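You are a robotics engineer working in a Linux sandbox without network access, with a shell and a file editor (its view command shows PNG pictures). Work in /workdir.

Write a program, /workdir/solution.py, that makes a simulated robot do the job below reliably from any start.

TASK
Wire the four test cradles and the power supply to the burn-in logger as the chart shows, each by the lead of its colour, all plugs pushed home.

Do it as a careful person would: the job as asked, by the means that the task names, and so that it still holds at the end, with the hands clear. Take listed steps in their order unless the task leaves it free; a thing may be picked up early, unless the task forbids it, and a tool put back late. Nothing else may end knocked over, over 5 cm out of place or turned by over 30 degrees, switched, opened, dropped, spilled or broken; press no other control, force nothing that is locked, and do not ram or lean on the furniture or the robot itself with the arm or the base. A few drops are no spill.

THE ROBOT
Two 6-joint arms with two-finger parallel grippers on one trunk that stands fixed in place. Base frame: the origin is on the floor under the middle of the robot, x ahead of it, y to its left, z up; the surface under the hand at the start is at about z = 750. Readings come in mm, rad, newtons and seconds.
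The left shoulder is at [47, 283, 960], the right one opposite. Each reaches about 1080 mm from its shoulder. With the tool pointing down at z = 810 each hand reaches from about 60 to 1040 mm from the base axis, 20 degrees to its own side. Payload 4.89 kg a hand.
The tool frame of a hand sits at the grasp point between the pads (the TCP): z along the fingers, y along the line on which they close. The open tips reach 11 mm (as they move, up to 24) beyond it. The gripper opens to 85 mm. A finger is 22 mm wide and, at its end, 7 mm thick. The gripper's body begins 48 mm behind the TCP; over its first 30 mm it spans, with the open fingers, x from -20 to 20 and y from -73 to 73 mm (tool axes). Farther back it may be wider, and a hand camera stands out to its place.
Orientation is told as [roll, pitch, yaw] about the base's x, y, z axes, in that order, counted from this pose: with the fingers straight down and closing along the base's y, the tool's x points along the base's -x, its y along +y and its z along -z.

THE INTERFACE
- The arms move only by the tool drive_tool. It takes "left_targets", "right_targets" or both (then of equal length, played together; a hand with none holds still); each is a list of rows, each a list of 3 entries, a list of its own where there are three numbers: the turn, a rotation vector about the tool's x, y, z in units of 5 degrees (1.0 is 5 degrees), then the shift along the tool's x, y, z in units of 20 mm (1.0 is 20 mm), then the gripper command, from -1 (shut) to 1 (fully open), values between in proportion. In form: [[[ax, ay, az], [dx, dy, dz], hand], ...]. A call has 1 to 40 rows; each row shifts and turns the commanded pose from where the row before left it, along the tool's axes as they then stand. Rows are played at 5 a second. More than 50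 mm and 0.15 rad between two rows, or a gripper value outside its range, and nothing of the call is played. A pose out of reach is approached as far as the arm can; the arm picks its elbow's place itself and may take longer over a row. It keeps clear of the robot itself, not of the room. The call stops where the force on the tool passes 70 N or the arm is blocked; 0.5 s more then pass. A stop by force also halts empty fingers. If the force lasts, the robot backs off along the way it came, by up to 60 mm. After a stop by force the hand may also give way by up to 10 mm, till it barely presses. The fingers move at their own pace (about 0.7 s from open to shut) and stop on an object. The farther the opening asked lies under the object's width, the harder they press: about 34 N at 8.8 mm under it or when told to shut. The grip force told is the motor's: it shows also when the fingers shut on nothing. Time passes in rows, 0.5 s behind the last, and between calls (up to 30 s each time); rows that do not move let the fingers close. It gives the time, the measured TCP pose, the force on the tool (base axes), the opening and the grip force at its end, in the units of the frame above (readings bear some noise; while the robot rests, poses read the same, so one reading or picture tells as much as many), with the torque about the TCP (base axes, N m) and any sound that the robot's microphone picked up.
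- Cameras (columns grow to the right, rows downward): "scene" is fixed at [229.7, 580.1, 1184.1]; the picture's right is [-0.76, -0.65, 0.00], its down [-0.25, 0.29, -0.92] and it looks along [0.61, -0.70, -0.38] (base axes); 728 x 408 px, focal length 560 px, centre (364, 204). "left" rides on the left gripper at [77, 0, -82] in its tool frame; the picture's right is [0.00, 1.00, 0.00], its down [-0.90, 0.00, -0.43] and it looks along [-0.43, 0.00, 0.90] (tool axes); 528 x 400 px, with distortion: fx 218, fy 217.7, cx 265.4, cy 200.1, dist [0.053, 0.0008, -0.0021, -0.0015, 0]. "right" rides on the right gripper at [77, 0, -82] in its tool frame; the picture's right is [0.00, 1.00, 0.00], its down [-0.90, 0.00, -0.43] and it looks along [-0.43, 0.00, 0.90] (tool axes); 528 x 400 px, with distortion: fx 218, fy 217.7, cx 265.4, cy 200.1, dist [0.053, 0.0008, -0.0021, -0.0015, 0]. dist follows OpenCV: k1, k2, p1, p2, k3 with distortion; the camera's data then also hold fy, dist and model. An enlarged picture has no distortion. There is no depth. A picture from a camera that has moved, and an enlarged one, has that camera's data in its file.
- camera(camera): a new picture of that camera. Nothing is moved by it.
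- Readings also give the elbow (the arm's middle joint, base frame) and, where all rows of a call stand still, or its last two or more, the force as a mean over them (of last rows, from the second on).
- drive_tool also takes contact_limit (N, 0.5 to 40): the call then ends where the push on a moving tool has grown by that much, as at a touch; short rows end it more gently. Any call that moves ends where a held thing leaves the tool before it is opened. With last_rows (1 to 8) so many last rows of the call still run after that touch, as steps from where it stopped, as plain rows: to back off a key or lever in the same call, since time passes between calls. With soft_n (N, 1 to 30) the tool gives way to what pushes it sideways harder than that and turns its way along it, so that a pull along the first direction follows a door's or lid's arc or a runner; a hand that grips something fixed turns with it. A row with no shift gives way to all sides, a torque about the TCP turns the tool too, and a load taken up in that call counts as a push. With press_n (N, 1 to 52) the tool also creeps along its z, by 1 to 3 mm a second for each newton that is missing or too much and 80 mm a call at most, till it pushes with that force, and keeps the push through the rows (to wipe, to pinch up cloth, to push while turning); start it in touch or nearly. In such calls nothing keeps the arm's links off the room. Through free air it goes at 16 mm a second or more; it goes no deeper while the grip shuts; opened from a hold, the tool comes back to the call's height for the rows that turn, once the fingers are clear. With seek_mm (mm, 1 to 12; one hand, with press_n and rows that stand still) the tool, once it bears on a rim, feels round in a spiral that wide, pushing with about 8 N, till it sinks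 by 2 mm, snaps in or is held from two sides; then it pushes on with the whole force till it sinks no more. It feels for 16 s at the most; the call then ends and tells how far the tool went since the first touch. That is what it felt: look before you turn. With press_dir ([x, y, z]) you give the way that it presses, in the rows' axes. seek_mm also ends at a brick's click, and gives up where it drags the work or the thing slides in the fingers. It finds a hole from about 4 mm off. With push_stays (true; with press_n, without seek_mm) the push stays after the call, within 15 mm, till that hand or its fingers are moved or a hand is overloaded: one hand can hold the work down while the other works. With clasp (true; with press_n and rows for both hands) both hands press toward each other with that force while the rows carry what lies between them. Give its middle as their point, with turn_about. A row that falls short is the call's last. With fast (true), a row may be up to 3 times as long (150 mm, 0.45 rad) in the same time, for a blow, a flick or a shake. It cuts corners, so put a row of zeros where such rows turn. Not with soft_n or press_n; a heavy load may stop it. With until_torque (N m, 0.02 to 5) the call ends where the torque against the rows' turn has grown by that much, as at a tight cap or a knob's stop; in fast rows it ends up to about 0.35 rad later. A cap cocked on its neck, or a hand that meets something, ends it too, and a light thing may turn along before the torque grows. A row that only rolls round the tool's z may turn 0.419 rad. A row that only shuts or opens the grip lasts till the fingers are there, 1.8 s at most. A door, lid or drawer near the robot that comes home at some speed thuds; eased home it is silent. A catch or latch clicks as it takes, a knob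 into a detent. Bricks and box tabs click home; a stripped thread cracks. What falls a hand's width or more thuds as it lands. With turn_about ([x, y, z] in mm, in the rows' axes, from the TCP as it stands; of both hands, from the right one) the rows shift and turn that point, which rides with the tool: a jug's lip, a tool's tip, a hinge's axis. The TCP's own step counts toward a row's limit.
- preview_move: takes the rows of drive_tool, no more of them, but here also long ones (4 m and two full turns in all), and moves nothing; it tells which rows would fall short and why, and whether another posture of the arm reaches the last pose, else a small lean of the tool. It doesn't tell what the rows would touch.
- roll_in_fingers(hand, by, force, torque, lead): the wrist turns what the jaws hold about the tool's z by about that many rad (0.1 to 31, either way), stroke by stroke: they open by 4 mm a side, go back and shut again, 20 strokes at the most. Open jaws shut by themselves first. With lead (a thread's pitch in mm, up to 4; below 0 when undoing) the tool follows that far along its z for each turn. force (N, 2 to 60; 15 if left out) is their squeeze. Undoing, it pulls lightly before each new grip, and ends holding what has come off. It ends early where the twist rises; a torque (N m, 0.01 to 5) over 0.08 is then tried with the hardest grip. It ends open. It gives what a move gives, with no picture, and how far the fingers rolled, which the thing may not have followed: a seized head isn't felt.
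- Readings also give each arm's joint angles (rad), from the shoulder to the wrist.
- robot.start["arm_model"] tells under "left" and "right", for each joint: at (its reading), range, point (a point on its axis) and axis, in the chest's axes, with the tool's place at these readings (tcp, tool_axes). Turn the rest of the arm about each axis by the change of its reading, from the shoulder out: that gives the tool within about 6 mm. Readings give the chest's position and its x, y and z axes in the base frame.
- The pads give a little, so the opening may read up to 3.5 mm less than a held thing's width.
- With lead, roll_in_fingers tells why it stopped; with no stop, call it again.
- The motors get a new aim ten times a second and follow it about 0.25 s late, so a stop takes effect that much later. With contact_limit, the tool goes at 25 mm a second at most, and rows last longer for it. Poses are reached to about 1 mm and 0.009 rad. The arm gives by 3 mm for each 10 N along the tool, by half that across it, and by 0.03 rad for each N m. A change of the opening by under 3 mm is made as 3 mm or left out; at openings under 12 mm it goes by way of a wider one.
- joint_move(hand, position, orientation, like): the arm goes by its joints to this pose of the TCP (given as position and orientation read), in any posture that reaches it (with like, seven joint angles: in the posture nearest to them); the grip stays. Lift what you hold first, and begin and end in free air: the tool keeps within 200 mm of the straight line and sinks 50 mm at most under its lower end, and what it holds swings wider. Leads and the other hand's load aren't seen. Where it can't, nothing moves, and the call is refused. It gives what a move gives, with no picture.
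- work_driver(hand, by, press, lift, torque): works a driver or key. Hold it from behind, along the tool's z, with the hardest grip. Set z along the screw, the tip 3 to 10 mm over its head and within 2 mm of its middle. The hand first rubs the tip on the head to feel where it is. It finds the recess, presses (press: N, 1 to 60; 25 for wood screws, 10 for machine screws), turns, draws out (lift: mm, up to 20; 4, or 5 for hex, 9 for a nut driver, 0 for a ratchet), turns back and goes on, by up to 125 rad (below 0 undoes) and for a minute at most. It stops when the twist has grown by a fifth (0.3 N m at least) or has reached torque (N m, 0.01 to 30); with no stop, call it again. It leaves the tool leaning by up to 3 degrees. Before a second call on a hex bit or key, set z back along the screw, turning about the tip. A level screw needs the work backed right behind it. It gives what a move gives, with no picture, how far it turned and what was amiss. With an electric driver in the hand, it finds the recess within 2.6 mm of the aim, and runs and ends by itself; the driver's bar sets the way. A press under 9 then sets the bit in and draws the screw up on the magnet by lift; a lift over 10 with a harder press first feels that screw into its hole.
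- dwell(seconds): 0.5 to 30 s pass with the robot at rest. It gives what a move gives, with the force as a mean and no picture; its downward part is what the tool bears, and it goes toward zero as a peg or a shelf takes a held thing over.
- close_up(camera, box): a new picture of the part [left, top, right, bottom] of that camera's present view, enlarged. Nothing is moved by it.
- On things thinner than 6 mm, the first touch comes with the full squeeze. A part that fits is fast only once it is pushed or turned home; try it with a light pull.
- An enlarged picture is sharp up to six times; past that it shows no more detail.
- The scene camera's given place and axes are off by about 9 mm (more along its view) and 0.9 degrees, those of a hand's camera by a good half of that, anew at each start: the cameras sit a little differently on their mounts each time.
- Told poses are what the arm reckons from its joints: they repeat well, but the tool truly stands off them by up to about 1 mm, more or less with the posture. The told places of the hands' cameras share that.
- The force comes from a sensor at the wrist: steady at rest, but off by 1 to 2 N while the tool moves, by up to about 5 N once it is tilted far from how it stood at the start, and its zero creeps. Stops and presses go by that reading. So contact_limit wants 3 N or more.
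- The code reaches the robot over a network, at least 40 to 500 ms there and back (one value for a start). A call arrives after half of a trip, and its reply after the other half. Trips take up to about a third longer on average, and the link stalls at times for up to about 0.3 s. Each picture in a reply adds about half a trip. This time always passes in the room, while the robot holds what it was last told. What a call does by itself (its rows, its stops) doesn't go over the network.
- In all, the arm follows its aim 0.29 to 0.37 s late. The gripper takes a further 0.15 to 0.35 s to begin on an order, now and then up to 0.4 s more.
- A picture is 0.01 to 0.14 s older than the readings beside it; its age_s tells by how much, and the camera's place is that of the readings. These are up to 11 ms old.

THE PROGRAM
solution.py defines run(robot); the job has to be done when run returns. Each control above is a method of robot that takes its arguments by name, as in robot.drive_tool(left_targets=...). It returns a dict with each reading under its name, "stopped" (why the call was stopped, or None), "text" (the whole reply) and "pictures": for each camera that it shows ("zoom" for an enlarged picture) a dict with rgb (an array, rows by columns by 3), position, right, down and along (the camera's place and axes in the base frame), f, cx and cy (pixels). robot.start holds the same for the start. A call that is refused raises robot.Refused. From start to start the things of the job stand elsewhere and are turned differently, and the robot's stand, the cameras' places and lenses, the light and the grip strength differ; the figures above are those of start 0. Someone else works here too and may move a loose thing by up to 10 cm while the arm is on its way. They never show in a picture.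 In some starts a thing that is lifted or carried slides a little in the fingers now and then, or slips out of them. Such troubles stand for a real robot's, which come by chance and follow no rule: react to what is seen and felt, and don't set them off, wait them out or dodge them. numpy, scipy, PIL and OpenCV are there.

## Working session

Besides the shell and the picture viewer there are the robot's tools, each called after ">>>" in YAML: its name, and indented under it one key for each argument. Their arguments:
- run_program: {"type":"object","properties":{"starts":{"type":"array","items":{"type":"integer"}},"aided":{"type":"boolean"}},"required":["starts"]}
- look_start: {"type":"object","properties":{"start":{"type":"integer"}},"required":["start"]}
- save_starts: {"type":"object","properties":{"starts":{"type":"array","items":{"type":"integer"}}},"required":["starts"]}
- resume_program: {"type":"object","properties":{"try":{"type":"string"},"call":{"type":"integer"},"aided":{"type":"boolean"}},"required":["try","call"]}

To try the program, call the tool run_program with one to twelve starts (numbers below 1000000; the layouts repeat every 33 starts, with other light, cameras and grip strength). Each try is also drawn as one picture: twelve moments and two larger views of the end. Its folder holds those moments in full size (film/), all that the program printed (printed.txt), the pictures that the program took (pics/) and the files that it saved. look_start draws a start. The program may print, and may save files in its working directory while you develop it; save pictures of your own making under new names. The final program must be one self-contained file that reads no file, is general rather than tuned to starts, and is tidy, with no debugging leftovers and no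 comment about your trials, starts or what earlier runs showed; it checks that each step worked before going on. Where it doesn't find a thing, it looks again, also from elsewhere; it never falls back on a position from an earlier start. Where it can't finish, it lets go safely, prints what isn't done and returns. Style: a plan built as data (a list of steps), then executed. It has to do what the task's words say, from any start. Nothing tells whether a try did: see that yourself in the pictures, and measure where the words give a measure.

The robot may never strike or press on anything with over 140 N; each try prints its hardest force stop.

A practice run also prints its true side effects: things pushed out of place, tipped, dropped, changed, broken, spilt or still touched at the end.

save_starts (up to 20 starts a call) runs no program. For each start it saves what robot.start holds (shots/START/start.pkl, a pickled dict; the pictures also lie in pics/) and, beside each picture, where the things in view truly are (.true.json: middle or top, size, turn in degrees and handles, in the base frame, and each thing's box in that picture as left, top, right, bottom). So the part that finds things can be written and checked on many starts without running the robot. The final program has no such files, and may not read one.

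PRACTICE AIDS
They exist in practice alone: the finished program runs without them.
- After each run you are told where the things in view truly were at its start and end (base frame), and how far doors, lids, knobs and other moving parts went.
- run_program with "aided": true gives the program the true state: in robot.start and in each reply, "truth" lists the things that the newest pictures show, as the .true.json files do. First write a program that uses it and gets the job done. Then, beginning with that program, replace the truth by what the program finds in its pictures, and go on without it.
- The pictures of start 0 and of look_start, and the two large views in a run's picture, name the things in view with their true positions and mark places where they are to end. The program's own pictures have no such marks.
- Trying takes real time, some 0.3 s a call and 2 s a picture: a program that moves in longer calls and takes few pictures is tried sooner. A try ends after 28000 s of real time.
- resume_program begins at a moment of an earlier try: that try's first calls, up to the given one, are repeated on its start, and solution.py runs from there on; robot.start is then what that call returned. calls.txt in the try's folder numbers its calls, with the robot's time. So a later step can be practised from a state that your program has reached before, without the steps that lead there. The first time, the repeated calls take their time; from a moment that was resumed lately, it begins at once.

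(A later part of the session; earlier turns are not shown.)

>>> run_program:
  starts: [101,103,105,110,113,115,120,125,131,26,142,155]
  aided: true

```text
start 101: the program ran to its end; ended at 45 s after 43 calls; force stops 0; side effects: none; picture: runs/011_start101/film.png
truly, at the start (base frame, mm): black lead middle [792.0, 25.0, 753.0]; round black plug middle [773.0, 244.0, 755.0], turned 2.0 degrees; round black plug middle [788.0, -194.0, 754.0], turned -180.0 degrees; red lead middle [812.0, -179.0, 752.0]; narrow red plug middle [818.0, 41.0, 754.0], turned -2.0 degrees; wide red plug middle [805.0, -400.0, 754.0], turned 178.0 degrees; blue lead middle [766.0, 82.0, 752.0]; narrow blue plug middle [798.0, 299.0, 754.0], turned -5.0 degrees; wide blue plug middle [740.0, -138.0, 754.0], turned 172.0 degrees; yellow lead middle [696.0, -202.0, 752.0]; wide yellow plug middle [703.0, 19.0, 754.0], turned -2.0 degrees; narrow yellow plug middle [689.0, -423.0, 754.0], turned 178.0 degrees; white lead middle [670.0, -32.0, 752.0]; wide white plug middle [692.0, 188.0, 754.0], turned -5.0 degrees; narrow white plug middle [649.0, -252.0, 754.0], turned 175.0 degrees
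truly, at the end (base frame, mm): black lead middle [792.0, 25.0, 753.0]; round black plug middle [773.0, 244.0, 755.0], turned 2.0 degrees; round black plug middle [788.0, -194.0, 754.0], turned -180.0 degrees; red lead middle [812.0, -179.0, 752.0]; narrow red plug middle [818.0, 41.0, 754.0], turned -2.0 degrees; wide red plug middle [805.0, -400.0, 754.0], turned 178.0 degrees; blue lead middle [766.0, 82.0, 752.0]; narrow blue plug middle [798.0, 299.0, 754.0], turned -5.0 degrees; wide blue plug middle [740.0, -138.0, 754.0], turned 172.0 degrees; yellow lead middle [696.0, -202.0, 752.0]; wide yellow plug middle [703.0, 19.0, 754.0], turned -2.0 degrees; narrow yellow plug middle [689.0, -423.0, 754.0], turned 178.0 degrees; white lead middle [670.0, -32.0, 752.0]; wide white plug middle [692.0, 188.0, 754.0], turned -5.0 degrees; narrow white plug middle [649.0, -252.0, 754.0], turned 175.0 degrees; left mouse button middle [928.0, -378.0, 833.0], turned to -0.0 degrees (shut 0.0, open 1.0)
truly, parts that move: scroll wheel turns from 0 (shut) to 360 (open) degrees: -0 at the start, -0 to -0 on the way, -0 at the end; right mouse button turns from 0 (shut) to 1 (open) degrees: -0 at the start, -0 to -0 on the way, -0 at the end; left mouse button turns from 0 (shut) to 1 (open) degrees: -0 at the start, -0 to -0 on the way, -0 at the end

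start 103: the program ran to its end; ended at 45 s after 43 calls; force stops 0; side effects: none; picture: runs/011_start103/film.png
truly, at the start (base frame, mm): black lead middle [814.0, 89.0, 752.0]; round black plug middle [807.0, 311.0, 754.0], turned 2.0 degrees; round black plug middle [820.0, -132.0, 754.0], turned -178.0 degrees; red lead middle [799.0, 0.0, 752.0]; narrow red plug middle [776.0, 219.0, 754.0], turned 6.0 degrees; wide red plug middle [821.0, -220.0, 754.0], turned -174.0 degrees; blue lead middle [672.0, -21.0, 753.0]; narrow blue plug middle [718.0, 193.0, 754.0], turned -14.0 degrees; wide blue plug middle [644.0, -240.0, 754.0], turned 170.0 degrees; yellow lead middle [731.0, -139.0, 752.0]; wide yellow plug middle [707.0, 81.0, 754.0], turned 13.0 degrees; narrow yellow plug middle [752.0, -358.0, 754.0], turned -174.0 degrees; white lead middle [663.0, -103.0, 752.0]; wide white plug middle [647.0, 116.0, 754.0], turned 5.0 degrees; narrow white plug middle [680.0, -321.0, 754.0], turned -180.0 degrees; scroll wheel middle [920.0, -255.0, 830.0], turned to -0.0 degrees (shut 0.0, open 360.0)
truly, at the end (base frame, mm): black lead middle [814.0, 89.0, 752.0]; round black plug middle [807.0, 311.0, 754.0], turned 2.0 degrees; round black plug middle [820.0, -132.0, 754.0], turned -178.0 degrees; red lead middle [799.0, 0.0, 752.0]; narrow red plug middle [776.0, 219.0, 754.0], turned 6.0 degrees; wide red plug middle [821.0, -220.0, 754.0], turned -174.0 degrees; blue lead middle [672.0, -21.0, 753.0]; narrow blue plug middle [718.0, 193.0, 754.0], turned -14.0 degrees; wide blue plug middle [644.0, -240.0, 754.0], turned 170.0 degrees; yellow lead middle [731.0, -139.0, 752.0]; wide yellow plug middle [707.0, 81.0, 754.0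], turned 13.0 degrees; narrow yellow plug middle [752.0, -358.0, 754.0], turned -174.0 degrees; white lead middle [663.0, -103.0, 752.0]; wide white plug middle [647.0, 116.0, 754.0], turned 5.0 degrees; narrow white plug middle [680.0, -321.0, 754.0], turned -180.0 degrees; scroll wheel middle [920.0, -255.0, 830.0], turned to -0.0 degrees (shut 0.0, open 360.0)
truly, parts that move: scroll wheel turns from 0 (shut) to 360 (open) degrees: -0 at the start, -0 to -0 on the way, -0 at the end; right mouse button turns from 0 (shut) to 1 (open) degrees: -0 at the start, -0 to -0 on the way, -0 at the end; left mouse button turns from 0 (shut) to 1 (open) degrees: -0 at the start, -0 to -0 on the way, -0 at the end

start 105: the program ran to its end; ended at 43 s after 43 calls; force stops 0; side effects: none; picture: runs/011_start105/film.png
truly, at the start (base frame, mm): black lead middle [816.0, -109.0, 752.0]; round black plug middle [811.0, 112.0, 754.0], turned 1.0 degrees; round black plug middle [820.0, -331.0, 754.0], turned -179.0 degrees; red lead middle [773.0, -95.0, 752.0]; narrow red plug middle [772.0, 124.0, 754.0], turned -2.0 degrees; wide red plug middle [770.0, -315.0, 754.0], turned 180.0 degrees; blue lead middle [764.0, 22.0, 753.0]; narrow blue plug middle [801.0, 236.0, 754.0], turned -9.0 degrees; wide blue plug middle [734.0, -192.0, 754.0], turned -176.0 degrees; yellow lead middle [675.0, -135.0, 752.0]; wide yellow plug middle [627.0, 81.0, 754.0], turned 9.0 degrees; narrow yellow plug middle [721.0, -350.0, 754.0], turned -168.0 degrees; white lead middle [681.0, 28.0, 753.0]; wide white plug middle [737.0, 241.0, 754.0], turned -12.0 degrees; narrow white plug middle [641.0, -185.0, 754.0], turned -176.0 degrees; scroll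 wheel middle [920.0, -305.0, 830.0], turned to -0.0 degrees (shut 0.0, open 360.0)
truly, at the end (base frame, mm): black lead middle [816.0, -109.0, 752.0]; round black plug middle [811.0, 112.0, 754.0], turned 1.0 degrees; round black plug middle [820.0, -331.0, 754.0], turned -179.0 degrees; red lead middle [773.0, -95.0, 752.0]; narrow red plug middle [772.0, 124.0, 754.0], turned -2.0 degrees; wide red plug middle [770.0, -315.0, 754.0], turned 180.0 degrees; blue lead middle [764.0, 22.0, 753.0]; narrow blue plug middle [801.0, 236.0, 754.0], turned -9.0 degrees; wide blue plug middle [734.0, -192.0, 754.0], turned -176.0 degrees; yellow lead middle [675.0, -135.0, 752.0]; wide yellow plug middle [627.0, 81.0, 754.0], turned 9.0 degrees; narrow yellow plug middle [721.0, -350.0, 754.0], turned -168.0 degrees; white lead middle [681.0, 28.0, 753.0]; wide white plug middle [737.0, 241.0, 754.0], turned -12.0 degrees; narrow white plug middle [641.0, -185.0, 754.0], turned -176.0 degrees; scroll wheel middle [920.0, -410.0, 830.0], turned to -0.0 degrees (shut 0.0, open 360.0)
truly, parts that move: scroll wheel turns from 0 (shut) to 360 (open) degrees: -0 at the start, -0 to -0 on the way, -0 at the end; left mouse button turns from 0 (shut) to 1 (open) degrees: -0 at the start, -0 to -0 on the way, -0 at the end; right mouse button turns from 0 (shut) to 1 (open) degrees: -0 at the start, -0 to -0 on the way, -0 at the end

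start 110: the program ran to its end; ended at 61 s after 43 calls; force stops 0; side effects: none; picture: runs/011_start110/film.png
truly, at the start (base frame, mm): black lead middle [873.0, -71.0, 753.0]; round black plug middle [860.0, 150.0, 754.0], turned 3.0 degrees; round black plug middle [878.0, -292.0, 754.0], turned -178.0 degrees; red lead middle [869.0, -133.0, 752.0]; narrow red plug middle [894.0, 85.0, 754.0], turned -10.0 degrees; wide red plug middle [863.0, -355.0, 754.0], turned 179.0 degrees; blue lead middle [795.0, 50.0, 752.0]; narrow blue plug middle [799.0, 271.0, 754.0], turned -1.0 degrees; wide blue plug middle [790.0, -171.0, 754.0], turned 179.0 degrees; yellow lead middle [772.0, -156.0, 755.0]; wide yellow plug middle [767.0, 51.0, 755.0], turned 22.0 degrees; narrow yellow plug middle [745.0, -366.0, 754.0], turned -171.0 degrees; white lead middle [738.0, -58.0, 752.0]; wide white plug middle [683.0, 157.0, 754.0], turned 14.0 degrees; narrow white plug middle [791.0, -271.0, 754.0], turned -172.0 degrees
truly, at the end (base frame, mm): black lead middle [873.0, -71.0, 753.0]; round black plug middle [860.0, 150.0, 754.0], turned 3.0 degrees; round black plug middle [878.0, -292.0, 754.0], turned -178.0 degrees; red lead middle [869.0, -133.0, 752.0]; narrow red plug middle [894.0, 85.0, 754.0], turned -10.0 degrees; wide red plug middle [863.0, -355.0, 754.0], turned 179.0 degrees; blue lead middle [795.0, 50.0, 752.0]; narrow blue plug middle [799.0, 271.0, 754.0], turned -1.0 degrees; wide blue plug middle [790.0, -171.0, 754.0], turned 179.0 degrees; yellow lead middle [772.0, -156.0, 755.0]; wide yellow plug middle [767.0, 51.0, 755.0], turned 22.0 degrees; narrow yellow plug middle [745.0, -366.0, 754.0], turned -171.0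 degrees; white lead middle [738.0, -58.0, 752.0]; wide white plug middle [683.0, 157.0, 754.0], turned 14.0 degrees; narrow white plug middle [791.0, -271.0, 754.0], turned -172.0 degrees; scroll wheel middle [970.0, -410.0, 830.0], turned to -0.0 degrees (shut 0.0, open 360.0)
truly, parts that move: scroll wheel turns from 0 (shut) to 360 (open) degrees: -0 at the start, -0 to -0 on the way, -0 at the end; left mouse button turns from 0 (shut) to 1 (open) degrees: -0 at the start, -0 to -0 on the way, -0 at the end; right mouse button turns from 0 (shut) to 1 (open) degrees: -0 at the start, -0 to -0 on the way, -0 at the end

start 113: the program ran to its end; ended at 45 s after 43 calls; force stops 0; side effects: none; picture: runs/011_start113/film.png
truly, at the start (base frame, mm): black lead middle [819.0, -12.0, 752.0]; round black plug middle [819.0, 209.0, 754.0], turned 0.0 degrees; round black plug middle [819.0, -234.0, 754.0], turned -180.0 degrees; red lead middle [798.0, -93.0, 752.0]; narrow red plug middle [793.0, 127.0, 754.0], turned 6.0 degrees; wide red plug middle [789.0, -314.0, 754.0], turned 178.0 degrees; blue lead middle [752.0, -8.0, 753.0]; narrow blue plug middle [760.0, 212.0, 754.0], turned -2.0 degrees; wide blue plug middle [741.0, -229.0, 755.0], turned 176.0 degrees; yellow lead middle [745.0, -169.0, 752.0]; wide yellow plug middle [706.0, 49.0, 754.0], turned 10.0 degrees; narrow yellow plug middle [782.0, -386.0, 754.0], turned -170.0 degrees; white lead middle [686.0, -18.0, 752.0]; wide white plug middle [683.0, 203.0, 754.0], turned 1.0 degrees; narrow white plug middle [690.0, -239.0, 754.0], turned -179.0 degrees; scroll wheel middle [920.0, -305.0, 830.0], turned to -0.0 degrees (shut 0.0, open 360.0)
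truly, at the end (base frame, mm): black lead middle [819.0, -12.0, 752.0]; round black plug middle [819.0, 209.0, 754.0], turned 0.0 degrees; round black plug middle [819.0, -234.0, 754.0], turned -180.0 degrees; red lead middle [798.0, -93.0, 752.0]; narrow red plug middle [793.0, 127.0, 754.0], turned 6.0 degrees; wide red plug middle [789.0, -314.0, 754.0], turned 178.0 degrees; blue lead middle [752.0, -8.0, 753.0]; narrow blue plug middle [760.0, 212.0, 754.0], turned -2.0 degrees; wide blue plug middle [741.0, -229.0, 755.0], turned 176.0 degrees; yellow lead middle [745.0, -169.0, 752.0]; wide yellow plug middle [706.0, 49.0, 754.0], turned 10.0 degrees; narrow yellow plug middle [782.0, -386.0, 754.0], turned -170.0 degrees; white lead middle [686.0, -18.0, 752.0]; wide white plug middle [683.0, 203.0, 754.0], turned 1.0 degrees; narrow white plug middle [690.0, -239.0, 754.0], turned -179.0 degrees; scroll wheel middle [920.0, -305.0, 830.0], turned to -0.0 degrees (shut 0.0, open 360.0)
truly, parts that move: scroll wheel turns from 0 (shut) to 360 (open) degrees: -0 at the start, -0 to -0 on the way, -0 at the end; left mouse button turns from 0 (shut) to 1 (open) degrees: -0 at the start, -0 to -0 on the way, -0 at the end; right mouse button turns from 0 (shut) to 1 (open) degrees: -0 at the start, -0 to -0 on the way, -0 at the end

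start 115: the program ran to its end; ended at 45 s after 43 calls; force stops 0; side effects: none; picture: runs/011_start115/film.png
truly, at the start (base frame, mm): black lead middle [863.0, 7.0, 752.0]; round black plug middle [873.0, 229.0, 754.0], turned -3.0 degrees; round black plug middle [852.0, -214.0, 754.0], turned 177.0 degrees; red lead middle [804.0, -223.0, 752.0]; narrow red plug middle [828.0, -4.0, 754.0], turned -6.0 degrees; wide red plug middle [780.0, -443.0, 754.0], turned 174.0 degrees; blue lead middle [800.0, -48.0, 753.0]; narrow blue plug middle [798.0, 173.0, 754.0], turned 0.0 degrees; wide blue plug middle [806.0, -269.0, 757.0], turned -178.0 degrees; yellow lead middle [773.0, -150.0, 753.0]; wide yellow plug middle [730.0, 55.0, 755.0], turned 36.0 degrees; narrow yellow plug middle [767.0, -367.0, 754.0], turned -177.0 degrees; white lead middle [747.0, -53.0, 752.0]; wide white plug middle [752.0, 161.0, 754.0], turned 13.0 degrees; narrow white plug middle [743.0, -268.0, 754.0], turned -178.0 degrees; scroll wheel middle [970.0, -305.0, 830.0], turned to -0.0 degrees (shut 0.0, open 360.0)
truly, at the end (base frame, mm): black lead middle [863.0, 7.0, 752.0]; round black plug middle [873.0, 229.0, 754.0], turned -3.0 degrees; round black plug middle [852.0, -214.0, 754.0], turned 177.0 degrees; red lead middle [804.0, -223.0, 752.0]; narrow red plug middle [828.0, -4.0, 754.0], turned -6.0 degrees; wide red plug middle [780.0, -443.0, 754.0], turned 174.0 degrees; blue lead middle [800.0, -48.0, 753.0]; narrow blue plug middle [798.0, 173.0, 754.0], turned 0.0 degrees; wide blue plug middle [806.0, -269.0, 757.0], turned -178.0 degrees; yellow lead middle [773.0, -150.0, 753.0]; wide yellow plug middle [730.0, 55.0, 755.0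], turned 36.0 degrees; narrow yellow plug middle [767.0, -367.0, 754.0], turned -177.0 degrees; white lead middle [747.0, -53.0, 752.0]; wide white plug middle [752.0, 161.0, 754.0], turned 13.0 degrees; narrow white plug middle [743.0, -268.0, 754.0], turned -178.0 degrees; scroll wheel middle [970.0, -305.0, 830.0], turned to -0.0 degrees (shut 0.0, open 360.0)
truly, parts that move: scroll wheel turns from 0 (shut) to 360 (open) degrees: -0 at the start, -0 to -0 on the way, -0 at the end; left mouse button turns from 0 (shut) to 1 (open) degrees: -0 at the start, -0 to -0 on the way, -0 at the end; right mouse button turns from 0 (shut) to 1 (open) degrees: -0 at the start, -0 to -0 on the way, -0 at the end

start 120: the program ran to its end; ended at 55 s after 43 calls; force stops 0; side effects: none; picture: runs/011_start120/film.png
truly, at the start (base frame, mm): black lead middle [851.0, -117.0, 752.0]; round black plug middle [851.0, 102.0, 754.0], turned -2.0 degrees; round black plug middle [859.0, -337.0, 754.0], turned 179.0 degrees; red lead middle [837.0, -223.0, 753.0]; narrow red plug middle [874.0, -6.0, 754.0], turned -11.0 degrees; wide red plug middle [804.0, -442.0, 754.0], turned 171.0 degrees; blue lead middle [729.0, -163.0, 752.0]; narrow blue plug middle [668.0, 48.0, 754.0], turned 17.0 degrees; wide blue plug middle [797.0, -374.0, 754.0], turned -163.0 degrees; yellow lead middle [763.0, -233.0, 754.0]; wide yellow plug middle [762.0, -19.0, 754.0], turned 14.0 degrees; narrow yellow plug middle [728.0, -447.0, 754.0], turned 178.0 degrees; white lead middle [798.0, -35.0, 752.0]; wide white plug middle [836.0, 181.0, 754.0], turned -15.0 degrees; narrow white plug middle [721.0, -236.0, 755.0], turned 143.0 degrees; scroll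 wheel middle [970.0, 110.0, 830.0], turned to -0.0 degrees (shut 0.0, open 360.0)
truly, at the end (base frame, mm): black lead middle [851.0, -117.0, 752.0]; round black plug middle [851.0, 102.0, 754.0], turned -2.0 degrees; round black plug middle [859.0, -337.0, 754.0], turned 179.0 degrees; red lead middle [837.0, -223.0, 753.0]; narrow red plug middle [874.0, -6.0, 754.0], turned -11.0 degrees; wide red plug middle [804.0, -442.0, 754.0], turned 171.0 degrees; blue lead middle [729.0, -163.0, 752.0]; narrow blue plug middle [668.0, 48.0, 754.0], turned 17.0 degrees; wide blue plug middle [797.0, -374.0, 754.0], turned -163.0 degrees; yellow lead middle [763.0, -233.0, 754.0]; wide yellow plug middle [762.0, -19.0, 754.0], turned 14.0 degrees; narrow yellow plug middle [728.0, -447.0, 754.0], turned 178.0 degrees; white lead middle [798.0, -35.0, 752.0]; wide white plug middle [836.0, 181.0, 754.0], turned -15.0 degrees; narrow white plug middle [721.0, -236.0, 755.0], turned 143.0 degrees; scroll wheel middle [970.0, -460.0, 830.0], turned to -0.0 degrees (shut 0.0, open 360.0)
truly, parts that move: scroll wheel turns from 0 (shut) to 360 (open) degrees: -0 at the start, -0 to -0 on the way, -0 at the end; left mouse button turns from 0 (shut) to 1 (open) degrees: -0 at the start, -0 to -0 on the way, -0 at the end; right mouse button turns from 0 (shut) to 1 (open) degrees: -0 at the start, -0 to -0 on the way, -0 at the end

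start 125: the program ran to its end; ended at 49 s after 43 calls; force stops 0; side effects: none; picture: runs/011_start125/film.png
truly, at the start (base frame, mm): black lead middle [799.0, 25.0, 754.0]; round black plug middle [799.0, 246.0, 754.0], turned 0.0 degrees; round black plug middle [827.0, -193.0, 754.0], turned -163.0 degrees; red lead middle [798.0, -164.0, 753.0]; narrow red plug middle [820.0, 54.0, 755.0], turned -8.0 degrees; wide red plug middle [780.0, -384.0, 754.0], turned 175.0 degrees; blue lead middle [804.0, -51.0, 754.0]; narrow blue plug middle [820.0, 168.0, 754.0], turned -4.0 degrees; wide blue plug middle [818.0, -268.0, 755.0], turned -163.0 degrees; yellow lead middle [726.0, -75.0, 752.0]; wide yellow plug middle [720.0, 147.0, 754.0], turned 2.0 degrees; narrow yellow plug middle [732.0, -295.0, 754.0], turned -178.0 degrees; white lead middle [689.0, 84.0, 752.0]; wide white plug middle [736.0, 301.0, 754.0], turned -12.0 degrees; narrow white plug middle [643.0, -131.0, 754.0], turned 168.0 degrees; scroll wheel middle [921.0, 210.0, 830.0], turned to -0.0 degrees (shut 0.0, open 360.0)
truly, at the end (base frame, mm): black lead middle [799.0, 25.0, 754.0]; round black plug middle [799.0, 246.0, 754.0], turned 0.0 degrees; round black plug middle [827.0, -193.0, 754.0], turned -163.0 degrees; red lead middle [798.0, -164.0, 753.0]; narrow red plug middle [820.0, 54.0, 755.0], turned -8.0 degrees; wide red plug middle [780.0, -384.0, 754.0], turned 175.0 degrees; blue lead middle [804.0, -51.0, 754.0]; narrow blue plug middle [820.0, 168.0, 754.0], turned -4.0 degrees; wide blue plug middle [818.0, -268.0, 755.0], turned -163.0 degrees; yellow lead middle [726.0, -75.0, 752.0]; wide yellow plug middle [720.0, 147.0,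 754.0], turned 2.0 degrees; narrow yellow plug middle [732.0, -295.0, 754.0], turned -178.0 degrees; white lead middle [689.0, 84.0, 752.0]; wide white plug middle [736.0, 301.0, 754.0], turned -12.0 degrees; narrow white plug middle [643.0, -131.0, 754.0], turned 168.0 degrees; scroll wheel middle [920.0, -255.0, 830.0], turned to -0.0 degrees (shut 0.0, open 360.0)
truly, parts that move: scroll wheel turns from 0 (shut) to 360 (open) degrees: -0 at the start, -0 to -0 on the way, -0 at the end; right mouse button turns from 0 (shut) to 1 (open) degrees: -0 at the start, -0 to -0 on the way, -0 at the end; left mouse button turns from 0 (shut) to 1 (open) degrees: -0 at the start, -0 to -0 on the way, -0 at the end

start 131: the program ran to its end; ended at 59 s after 43 calls; force stops 0; side effects: none; picture: runs/011_start131/film.png
truly, at the start (base frame, mm): black lead middle [771.0, 106.0, 753.0]; round black plug middle [785.0, 326.0, 754.0], turned 2.0 degrees; round black plug middle [715.0, -106.0, 754.0], turned 159.0 degrees; red lead middle [812.0, 28.0, 753.0]; narrow red plug middle [816.0, 248.0, 754.0], turned -2.0 degrees; wide red plug middle [832.0, -191.0, 754.0], turned -167.0 degrees; blue lead middle [810.0, -50.0, 752.0]; narrow blue plug middle [828.0, 169.0, 754.0], turned -5.0 degrees; wide blue plug middle [786.0, -269.0, 754.0], turned 175.0 degrees; yellow lead middle [754.0, 13.0, 752.0]; wide yellow plug middle [754.0, 234.0, 754.0], turned 0.0 degrees; narrow yellow plug middle [753.0, -208.0, 754.0], turned 180.0 degrees; white lead middle [657.0, 90.0, 752.0]; wide white plug middle [677.0, 311.0, 754.0], turned -5.0 degrees; narrow white plug middle [638.0, -129.0, 754.0], turned 175.0 degrees; scroll wheel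 middle [921.0, 260.0, 830.0], turned to -0.0 degrees (shut 0.0, open 360.0)
truly, at the end (base frame, mm): black lead middle [771.0, 106.0, 753.0]; round black plug middle [785.0, 326.0, 754.0], turned 2.0 degrees; round black plug middle [715.0, -106.0, 754.0], turned 159.0 degrees; red lead middle [812.0, 28.0, 753.0]; narrow red plug middle [816.0, 248.0, 754.0], turned -2.0 degrees; wide red plug middle [832.0, -191.0, 754.0], turned -167.0 degrees; blue lead middle [810.0, -50.0, 752.0]; narrow blue plug middle [828.0, 169.0, 754.0], turned -5.0 degrees; wide blue plug middle [786.0, -269.0, 754.0], turned 175.0 degrees; yellow lead middle [754.0, 13.0, 752.0]; wide yellow plug middle [754.0, 234.0, 754.0], turned 0.0 degrees; narrow yellow plug middle [753.0, -208.0, 754.0], turned 180.0 degrees; white lead middle [657.0, 90.0, 752.0]; wide white plug middle [677.0, 311.0, 754.0], turned -5.0 degrees; narrow white plug middle [638.0, -129.0, 754.0], turned 175.0 degrees; scroll wheel middle [920.0, -310.0, 830.0], turned to -0.0 degrees (shut 0.0, open 360.0)
truly, parts that move: scroll wheel turns from 0 (shut) to 360 (open) degrees: -0 at the start, -0 to -0 on the way, -0 at the end; right mouse button turns from 0 (shut) to 1 (open) degrees: -0 at the start, -0 to -0 on the way, -0 at the end; left mouse button turns from 0 (shut) to 1 (open) degrees: -0 at the start, -0 to -0 on the way, -0 at the end

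start 26: the program ran to its end; ended at 45 s after 43 calls; force stops 0; side effects: none; picture: runs/011_start26/film.png
truly, at the start (base frame, mm): black lead middle [799.0, 25.0, 754.0]; round black plug middle [799.0, 246.0, 754.0], turned 0.0 degrees; round black plug middle [827.0, -193.0, 754.0], turned -163.0 degrees; red lead middle [798.0, -164.0, 753.0]; narrow red plug middle [820.0, 54.0, 755.0], turned -8.0 degrees; wide red plug middle [780.0, -384.0, 754.0], turned 175.0 degrees; blue lead middle [804.0, -51.0, 754.0]; narrow blue plug middle [820.0, 168.0, 754.0], turned -4.0 degrees; wide blue plug middle [818.0, -268.0, 755.0], turned -163.0 degrees; yellow lead middle [726.0, -75.0, 752.0]; wide yellow plug middle [720.0, 147.0, 754.0], turned 2.0 degrees; narrow yellow plug middle [732.0, -295.0, 754.0], turned -178.0 degrees; white lead middle [689.0, 84.0, 752.0]; wide white plug middle [736.0, 301.0, 754.0], turned -12.0 degrees; narrow white plug middle [643.0, -131.0, 754.0], turned 168.0 degrees; scroll wheel middle [920.0, -255.0, 830.0], turned to -0.0 degrees (shut 0.0, open 360.0)
truly, at the end (base frame, mm): black lead middle [799.0, 25.0, 754.0]; round black plug middle [799.0, 246.0, 754.0], turned 0.0 degrees; round black plug middle [827.0, -193.0, 754.0], turned -163.0 degrees; red lead middle [798.0, -164.0, 753.0]; narrow red plug middle [820.0, 54.0, 755.0], turned -8.0 degrees; wide red plug middle [780.0, -384.0, 754.0], turned 175.0 degrees; blue lead middle [804.0, -51.0, 754.0]; narrow blue plug middle [820.0, 168.0, 754.0], turned -4.0 degrees; wide blue plug middle [818.0, -268.0, 755.0], turned -163.0 degrees; yellow lead middle [726.0, -75.0, 752.0]; wide yellow plug middle [720.0, 147.0, 754.0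], turned 2.0 degrees; narrow yellow plug middle [732.0, -295.0, 754.0], turned -178.0 degrees; white lead middle [689.0, 84.0, 752.0]; wide white plug middle [736.0, 301.0, 754.0], turned -12.0 degrees; narrow white plug middle [643.0, -131.0, 754.0], turned 168.0 degrees; scroll wheel middle [920.0, -255.0, 830.0], turned to -0.0 degrees (shut 0.0, open 360.0)
truly, parts that move: scroll wheel turns from 0 (shut) to 360 (open) degrees: -0 at the start, -0 to -0 on the way, -0 at the end; right mouse button turns from 0 (shut) to 1 (open) degrees: -0 at the start, -0 to -0 on the way, -0 at the end; left mouse button turns from 0 (shut) to 1 (open) degrees: -0 at the start, -0 to -0 on the way, -0 at the end

start 142: the program ran to its end; ended at 55 s after 43 calls; force stops 0; side effects: none; picture: runs/011_start142/film.png
truly, at the start (base frame, mm): black lead middle [884.0, -157.0, 752.0]; round black plug middle [882.0, 64.0, 754.0], turned 0.0 degrees; round black plug middle [884.0, -379.0, 754.0], turned -179.0 degrees; red lead middle [859.0, -228.0, 752.0]; narrow red plug middle [869.0, -9.0, 754.0], turned 1.0 degrees; wide red plug middle [845.0, -447.0, 754.0], turned 178.0 degrees; blue lead middle [830.0, -64.0, 753.0]; narrow blue plug middle [784.0, 151.0, 754.0], turned 12.0 degrees; wide blue plug middle [856.0, -282.0, 757.0], turned 173.0 degrees; yellow lead middle [733.0, -259.0, 753.0]; wide yellow plug middle [759.0, -39.0, 754.0], turned -4.0 degrees; narrow yellow plug middle [710.0, -478.0, 754.0], turned 175.0 degrees; white lead middle [749.0, -146.0, 752.0]; wide white plug middle [723.0, 74.0, 754.0], turned 6.0 degrees; narrow white plug middle [774.0, -364.0, 754.0], turned -173.0 degrees
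truly, at the end (base frame, mm): black lead middle [884.0, -157.0, 752.0]; round black plug middle [882.0, 64.0, 754.0], turned 0.0 degrees; round black plug middle [884.0, -379.0, 754.0], turned -179.0 degrees; red lead middle [859.0, -228.0, 752.0]; narrow red plug middle [869.0, -9.0, 754.0], turned 1.0 degrees; wide red plug middle [845.0, -447.0, 754.0], turned 178.0 degrees; blue lead middle [830.0, -64.0, 753.0]; narrow blue plug middle [784.0, 151.0, 754.0], turned 12.0 degrees; wide blue plug middle [856.0, -282.0, 757.0], turned 173.0 degrees; yellow lead middle [733.0, -259.0, 753.0]; wide yellow plug middle [759.0, -39.0, 754.0], turned -4.0 degrees; narrow yellow plug middle [710.0, -478.0, 754.0], turned 175.0 degrees; white lead middle [749.0, -146.0, 752.0]; wide white plug middle [723.0, 74.0, 754.0], turned 6.0 degrees; narrow white plug middle [774.0, -364.0, 754.0], turned -173.0 degrees; scroll wheel middle [970.0, -460.0, 830.0], turned to -0.0 degrees (shut 0.0, open 360.0)
truly, parts that move: scroll wheel turns from 0 (shut) to 360 (open) degrees: -0 at the start, -0 to -0 on the way, -0 at the end; left mouse button turns from 0 (shut) to 1 (open) degrees: -0 at the start, -0 to -0 on the way, -0 at the end; right mouse button turns from 0 (shut) to 1 (open) degrees: -0 at the start, -0 to -0 on the way, -0 at the end

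start 155: the program ran to its end; ended at 44 s after 43 calls; force stops 0; side effects: none; picture: runs/011_start155/film.png
truly, at the start (base frame, mm): black lead middle [807.0, 88.0, 752.0]; round black plug middle [807.0, 310.0, 754.0], turned 0.0 degrees; round black plug middle [807.0, -134.0, 754.0], turned -180.0 degrees; red lead middle [783.0, -28.0, 752.0]; narrow red plug middle [768.0, 192.0, 754.0], turned 4.0 degrees; wide red plug middle [797.0, -249.0, 754.0], turned -176.0 degrees; blue lead middle [748.0, 38.0, 752.0]; narrow blue plug middle [746.0, 258.0, 754.0], turned 0.0 degrees; wide blue plug middle [748.0, -184.0, 754.0], turned -180.0 degrees; yellow lead middle [710.0, -35.0, 752.0]; wide yellow plug middle [708.0, 186.0, 757.0], turned 2.0 degrees; narrow yellow plug middle [711.0, -255.0, 754.0], turned -179.0 degrees; white lead middle [694.0, 38.0, 752.0]; wide white plug middle [704.0, 260.0, 754.0], turned -3.0 degrees; narrow white plug middle [684.0, -182.0, 754.0], turned 177.0 degrees; scroll wheel middle [920.0, -205.0, 830.0], turned to -0.0 degrees (shut 0.0, open 360.0)
truly, at the end (base frame, mm): black lead middle [807.0, 88.0, 752.0]; round black plug middle [807.0, 310.0, 754.0], turned 0.0 degrees; round black plug middle [807.0, -134.0, 754.0], turned -180.0 degrees; red lead middle [783.0, -28.0, 752.0]; narrow red plug middle [768.0, 192.0, 754.0], turned 4.0 degrees; wide red plug middle [797.0, -249.0, 754.0], turned -176.0 degrees; blue lead middle [748.0, 38.0, 752.0]; narrow blue plug middle [746.0, 258.0, 754.0], turned 0.0 degrees; wide blue plug middle [748.0, -184.0, 754.0], turned -180.0 degrees; yellow lead middle [710.0, -35.0, 752.0]; wide yellow plug middle [708.0, 186.0, 757.0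], turned 2.0 degrees; narrow yellow plug middle [711.0, -255.0, 754.0], turned -179.0 degrees; white lead middle [694.0, 38.0, 752.0]; wide white plug middle [704.0, 260.0, 754.0], turned -3.0 degrees; narrow white plug middle [684.0, -182.0, 754.0], turned 177.0 degrees; scroll wheel middle [920.0, -205.0, 830.0], turned to -0.0 degrees (shut 0.0, open 360.0)
truly, parts that move: scroll wheel turns from 0 (shut) to 360 (open) degrees: -0 at the start, -0 to -0 on the way, -0 at the end; right mouse button turns from 0 (shut) to 1 (open) degrees: -0 at the start, -0 to -0 on the way, -0 at the end; left mouse button turns from 0 (shut) to 1 (open) degrees: -0 at the start, -0 to -0 on the way, -0 at the end
```

```bash
cd /workdir && ls && ls src dev runs && cat src/10_core.py
```

```text
dev
montage.py
pics
pk.py
runs
shots
solution.py
src
start0
tr.py
v
dev:
base.py
d1.py
e1.py
e2.py
e3.py
e4.py
e5.py
e6.py
e7.py
e8.py
f1.py
f2.py
fcal.pkl
g1.py
g2.py
hooks.py
ld.py

runs:
003_start0
004_start0
005_start0
006_start0
007_start0
007_start11
007_start26
008_start0
009_start0
010_start0
011_start101
011_start103
011_start105
011_start110
011_start113
011_start115
011_start120
011_start125
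011_start131
011_start142
011_start155
011_start26

src:
10_core.py
20_calib.py
"""Wire the four test cradles and the power supply to the burn-in logger.

The hand cameras are first calibrated against the fingers they ride with. They then find the
sockets, read the chart and map the leads, and from that a list of steps is built. Each step takes
one plug, measures how it sits in the fingers and pushes it into its socket until it snaps home. A
plug that cannot be taken or carried as it lies is first moved to a free spot.

Lengths are in mm and angles in degrees; places are in the base frame unless a name says otherwise.
"""
import itertools
import math
from collections import namedtuple

import cv2
import numpy as np
from scipy.ndimage import gaussian_filter, map_coordinates
from scipy.optimize import least_squares, linear_sum_assignment
from scipy.spatial.transform import Rotation

BENCH_Z = 750.0
SIDES = {"left": 1, "right": -1}


class Trouble(Exception):
    """A step that did not work out."""


# ---------------------------------------------------------------------------------------- geometry

TOOL_DOWN = np.diag([-1.0, 1.0, -1.0])
UP = np.array([0.0, 0.0, 1.0])


def turn(roll=0.0, pitch=0.0, yaw=0.0):
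    return Rotation.from_euler("xyz", [roll, pitch, yaw], degrees=True).as_matrix()


def heading(yaw):
    return np.array([math.cos(math.radians(yaw)), math.sin(math.radians(yaw))])


def bearing(vector):
    return math.degrees(math.atan2(vector[1], vector[0]))


def wrap(angle):
    return (angle + 180.0) % 360.0 - 180.0


def grid(xs, ys):
    """All pairs of xs and ys, as rows."""
    return np.stack(np.meshgrid(xs, ys, indexing="ij"), -1).reshape(-1, 2)


class Pose:
    """A place of the tool, with its roll, pitch and yaw counted from fingers straight down."""

    def __init__(self, at, roll=0.0, pitch=0.0, yaw=0.0):
        self.at = np.array(at, float)
        self.angles = np.array([roll, pitch, yaw], float)
        self.axes = turn(roll, pitch, yaw) @ TOOL_DOWN

    @classmethod
    def putting(cls, tool_point, at, roll=0.0, pitch=0.0, yaw=0.0):
        """The pose that brings a point of the tool frame to a place."""
        return cls(at - turn(roll, pitch, yaw) @ TOOL_DOWN @ tool_point, roll, pitch, yaw)

    def shifted(self, by):
        return Pose(self.at + by, *self.angles)

    def world(self, tool_points):
        return self.at + np.asarray(tool_points) @ self.axes.T


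class Shot:
    """An undistorted picture with the place and axes (right, down, along) of its camera."""

    def __init__(self, picture, eye, axes):
        self.rgb = np.asarray(picture["rgb"], np.float32)
        self.f = picture["f"]
        self.centre = np.array([picture["cx"], picture["cy"]])
        self.eye, self.axes = eye, axes

    def project(self, points):
        seen = (points - self.eye) @ self.axes
        return self.f * seen[..., :2] / np.maximum(seen[..., 2:], 1.0) + self.centre

    def ray(self, pixel):
        return self.axes @ np.append((pixel - self.centre) / self.f, 1.0)

    def shows(self, pixels):
        return ((pixels >= 1) & (pixels <= np.array(self.rgb.shape[1::-1]) - 2)).all(-1)

    def rectified(self, points):
        """The colours at a 2-D array of points, and which of them lie in the picture."""
        pixels = self.project(points).astype(np.float32)
        return cv2.remap(self.rgb, pixels, None, cv2.INTER_LINEAR,
                         borderMode=cv2.BORDER_REPLICATE), self.shows(pixels)


# ------------------------------------------------------------------------------------------- robot

CAMERA_EYE = np.array([77.0, 0.0, -82.3])
CAMERA_AXES = np.array([[0.0, 1.0, 0.0], [-0.90283, 0.0, -0.43], [-0.43, 0.0, 0.90283]]).T
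FULL_GAP = 85.0


def finger_length(gap):
    """How far the finger tips stand beyond the TCP."""
    return math.sqrt(56.9 ** 2 - (gap / 2 - 5.87) ** 2) - 32.6


class Hand:
    """One arm with its gripper and camera."""

    def __init__(self, rig, name):
        self.rig, self.name, self.side = rig, name, SIDES[name]
        self.aim = self.pose
        self.asked_gap = FULL_GAP
        self.eye, self.eye_axes = CAMERA_EYE, CAMERA_AXES
        self.lens = rig.robot.start["pictures"][name]
        model = rig.robot.start["arm_model"][name]
        joints = np.array(model["point"]) + rig.reading["chest position"]
        hinge = np.array(model["axis"][1])
        tool = np.array(model["tcp"]) + rig.reading["chest position"]
        self.shoulder = joints[0]
        self.sideways = hinge @ (tool - joints[0])
        self.length = sum(np.linalg.norm(np.cross(joints[k] - joints[j], hinge))
                          for j, k in ((1, 3), (3, 4)))
        self.wrist_link = abs((joints[6] - joints[5]) @ model["axis"][5])
        self.wrist_back = abs((tool - joints[5]) @ model["axis"][6])

    @property
    def pose(self):
        reading = self.rig.reading
        return Pose(reading[self.name + "_position"], *np.degrees(reading[self.name + "_orientation"]))

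    @property
    def gap(self):
        return self.rig.reading[self.name + "_finger_gap"]

    @property
    def force(self):
        return np.array(self.rig.reading[self.name + "_wrist_force"])

    def spare_reach(self, pose):
        """By how much the arm could stretch beyond this pose; negative if it cannot take it."""
        wrist = pose.at - self.wrist_back * pose.axes[:, 2] - self.shoulder
        swing = bearing(wrist) - math.degrees(math.asin(self.sideways / math.hypot(*wrist[:2])))
        if abs(pose.angles[2] - swing) > 165:
            return -100.0
        hinge = np.append(heading(swing + 90), 0.0)
        link = np.cross(pose.axes[:, 2], hinge)
        forearm_end = wrist - self.sideways * hinge - self.wrist_link * link / np.linalg.norm(link)
        return self.length - np.linalg.norm(forearm_end)

    def rows(self, way, step):
        """The rows that lead from the present aim through the poses of the way."""
        rows, at = [], self.aim
        for goal in way:
            start = at
            count = max(1, math.ceil(np.linalg.norm(goal.at - start.at) / step),
                        math.ceil(np.linalg.norm(goal.angles - start.angles) / 7.5))
            for share in np.arange(1, count + 1) / count:
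                then = Pose(start.at + share * (goal.at - start.at),
                            *(start.angles + share * (goal.angles - start.angles)))
                spin = Rotation.from_matrix(at.axes.T @ then.axes).as_rotvec(degrees=True)
                rows.append([(spin / 5).tolist(), (at.axes.T @ (then.at - at.at) / 20).tolist(),
                             self.grip_command()])
                at = then
        return rows

    def grip_command(self):
        return float(2 * self.asked_gap / FULL_GAP - 1)

    def still(self, count):
        return [[[0.0] * 3, [0.0] * 3, self.grip_command()] for _ in range(count)]

    def move(self, *way, step=45.0, **options):
        """Go through the poses; tells whether the move ran to its end."""
        return self.rig.move({self: way}, step, **options)

    def grip(self, gap):
        self.asked_gap = gap
        self.rig.drive({self: self.still(2)})

    def picture(self, box):
        """An enlarged picture of a box of the camera's view."""
        height, width = self.lens["rgb"].shape[:2]
        box = np.clip(np.round(box), 0, [width, height, width, height]).astype(int).tolist()
        return self.rig.call("close_up", camera=self.name, box=box)["pictures"]["zoom"]

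    def look(self, points):
        """A shot that frames these points."""
        pose = self.pose
        seen = (np.asarray(points) - pose.world(self.eye)) @ pose.axes @ self.eye_axes
        seen = seen[:, :2] / seen[:, 2:]
        seen *= 1 + self.lens["dist"][0] * (seen ** 2).sum(1, keepdims=True)
        pixels = self.lens["f"] * seen + [self.lens["cx"], self.lens["cy"]]
        picture = self.picture(np.concatenate([pixels.min(0), pixels.max(0)]))
        pose = self.pose
        return Shot(picture, pose.world(self.eye), pose.axes @ self.eye_axes)


class Rig:
    """The robot, its newest readings and the sounds that it has heard."""

    def __init__(self, robot):
        self.robot = robot
        self.reading = dict(robot.start)
        self.sounds = []
        self.hands = [Hand(self, name) for name in SIDES]

    def other(self, hand):
        return self.hands[hand is self.hands[0]]

    def call(self, control, **arguments):
        reply = getattr(self.robot, control)(**arguments)
        self.reading.update(reply)
        self.sounds += [line for line in reply["text"].splitlines() if line.startswith("heard")]
        return reply

    def drive(self, rows, **options):
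        """Play rows for one hand or both; tells whether all of them were played."""
        count = max(map(len, rows.values()))
        rows = {hand: own + hand.still(count - len(own)) for hand, own in rows.items()}
        for first in range(0, count, 40):
            part = {hand.name + "_targets": own[first:first + 40] for hand, own in rows.items()}
            if self.call("drive_tool", **part, **options)["stopped"]:
                for hand in rows:
                    hand.aim = hand.pose
                return False
        return True

    def move(self, ways, step=45.0, **options):
        """Lead each hand through its poses. The aim is kept in step with what the arm reads."""
        if not self.drive({hand: hand.rows(way, step) for hand, way in ways.items()}, **options):
            return False
        arrived = True
        for hand, way in ways.items():
            goal, pose = way[-1], hand.pose
            if np.linalg.norm(pose.at - goal.at) > 4:
                hand.aim, arrived = pose, False
            else:
                hand.aim = Pose(goal.at + 0.4 * (pose.at - goal.at),
                                *(goal.angles + 0.4 * wrap(pose.angles - goal.angles)))
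        return arrived
```

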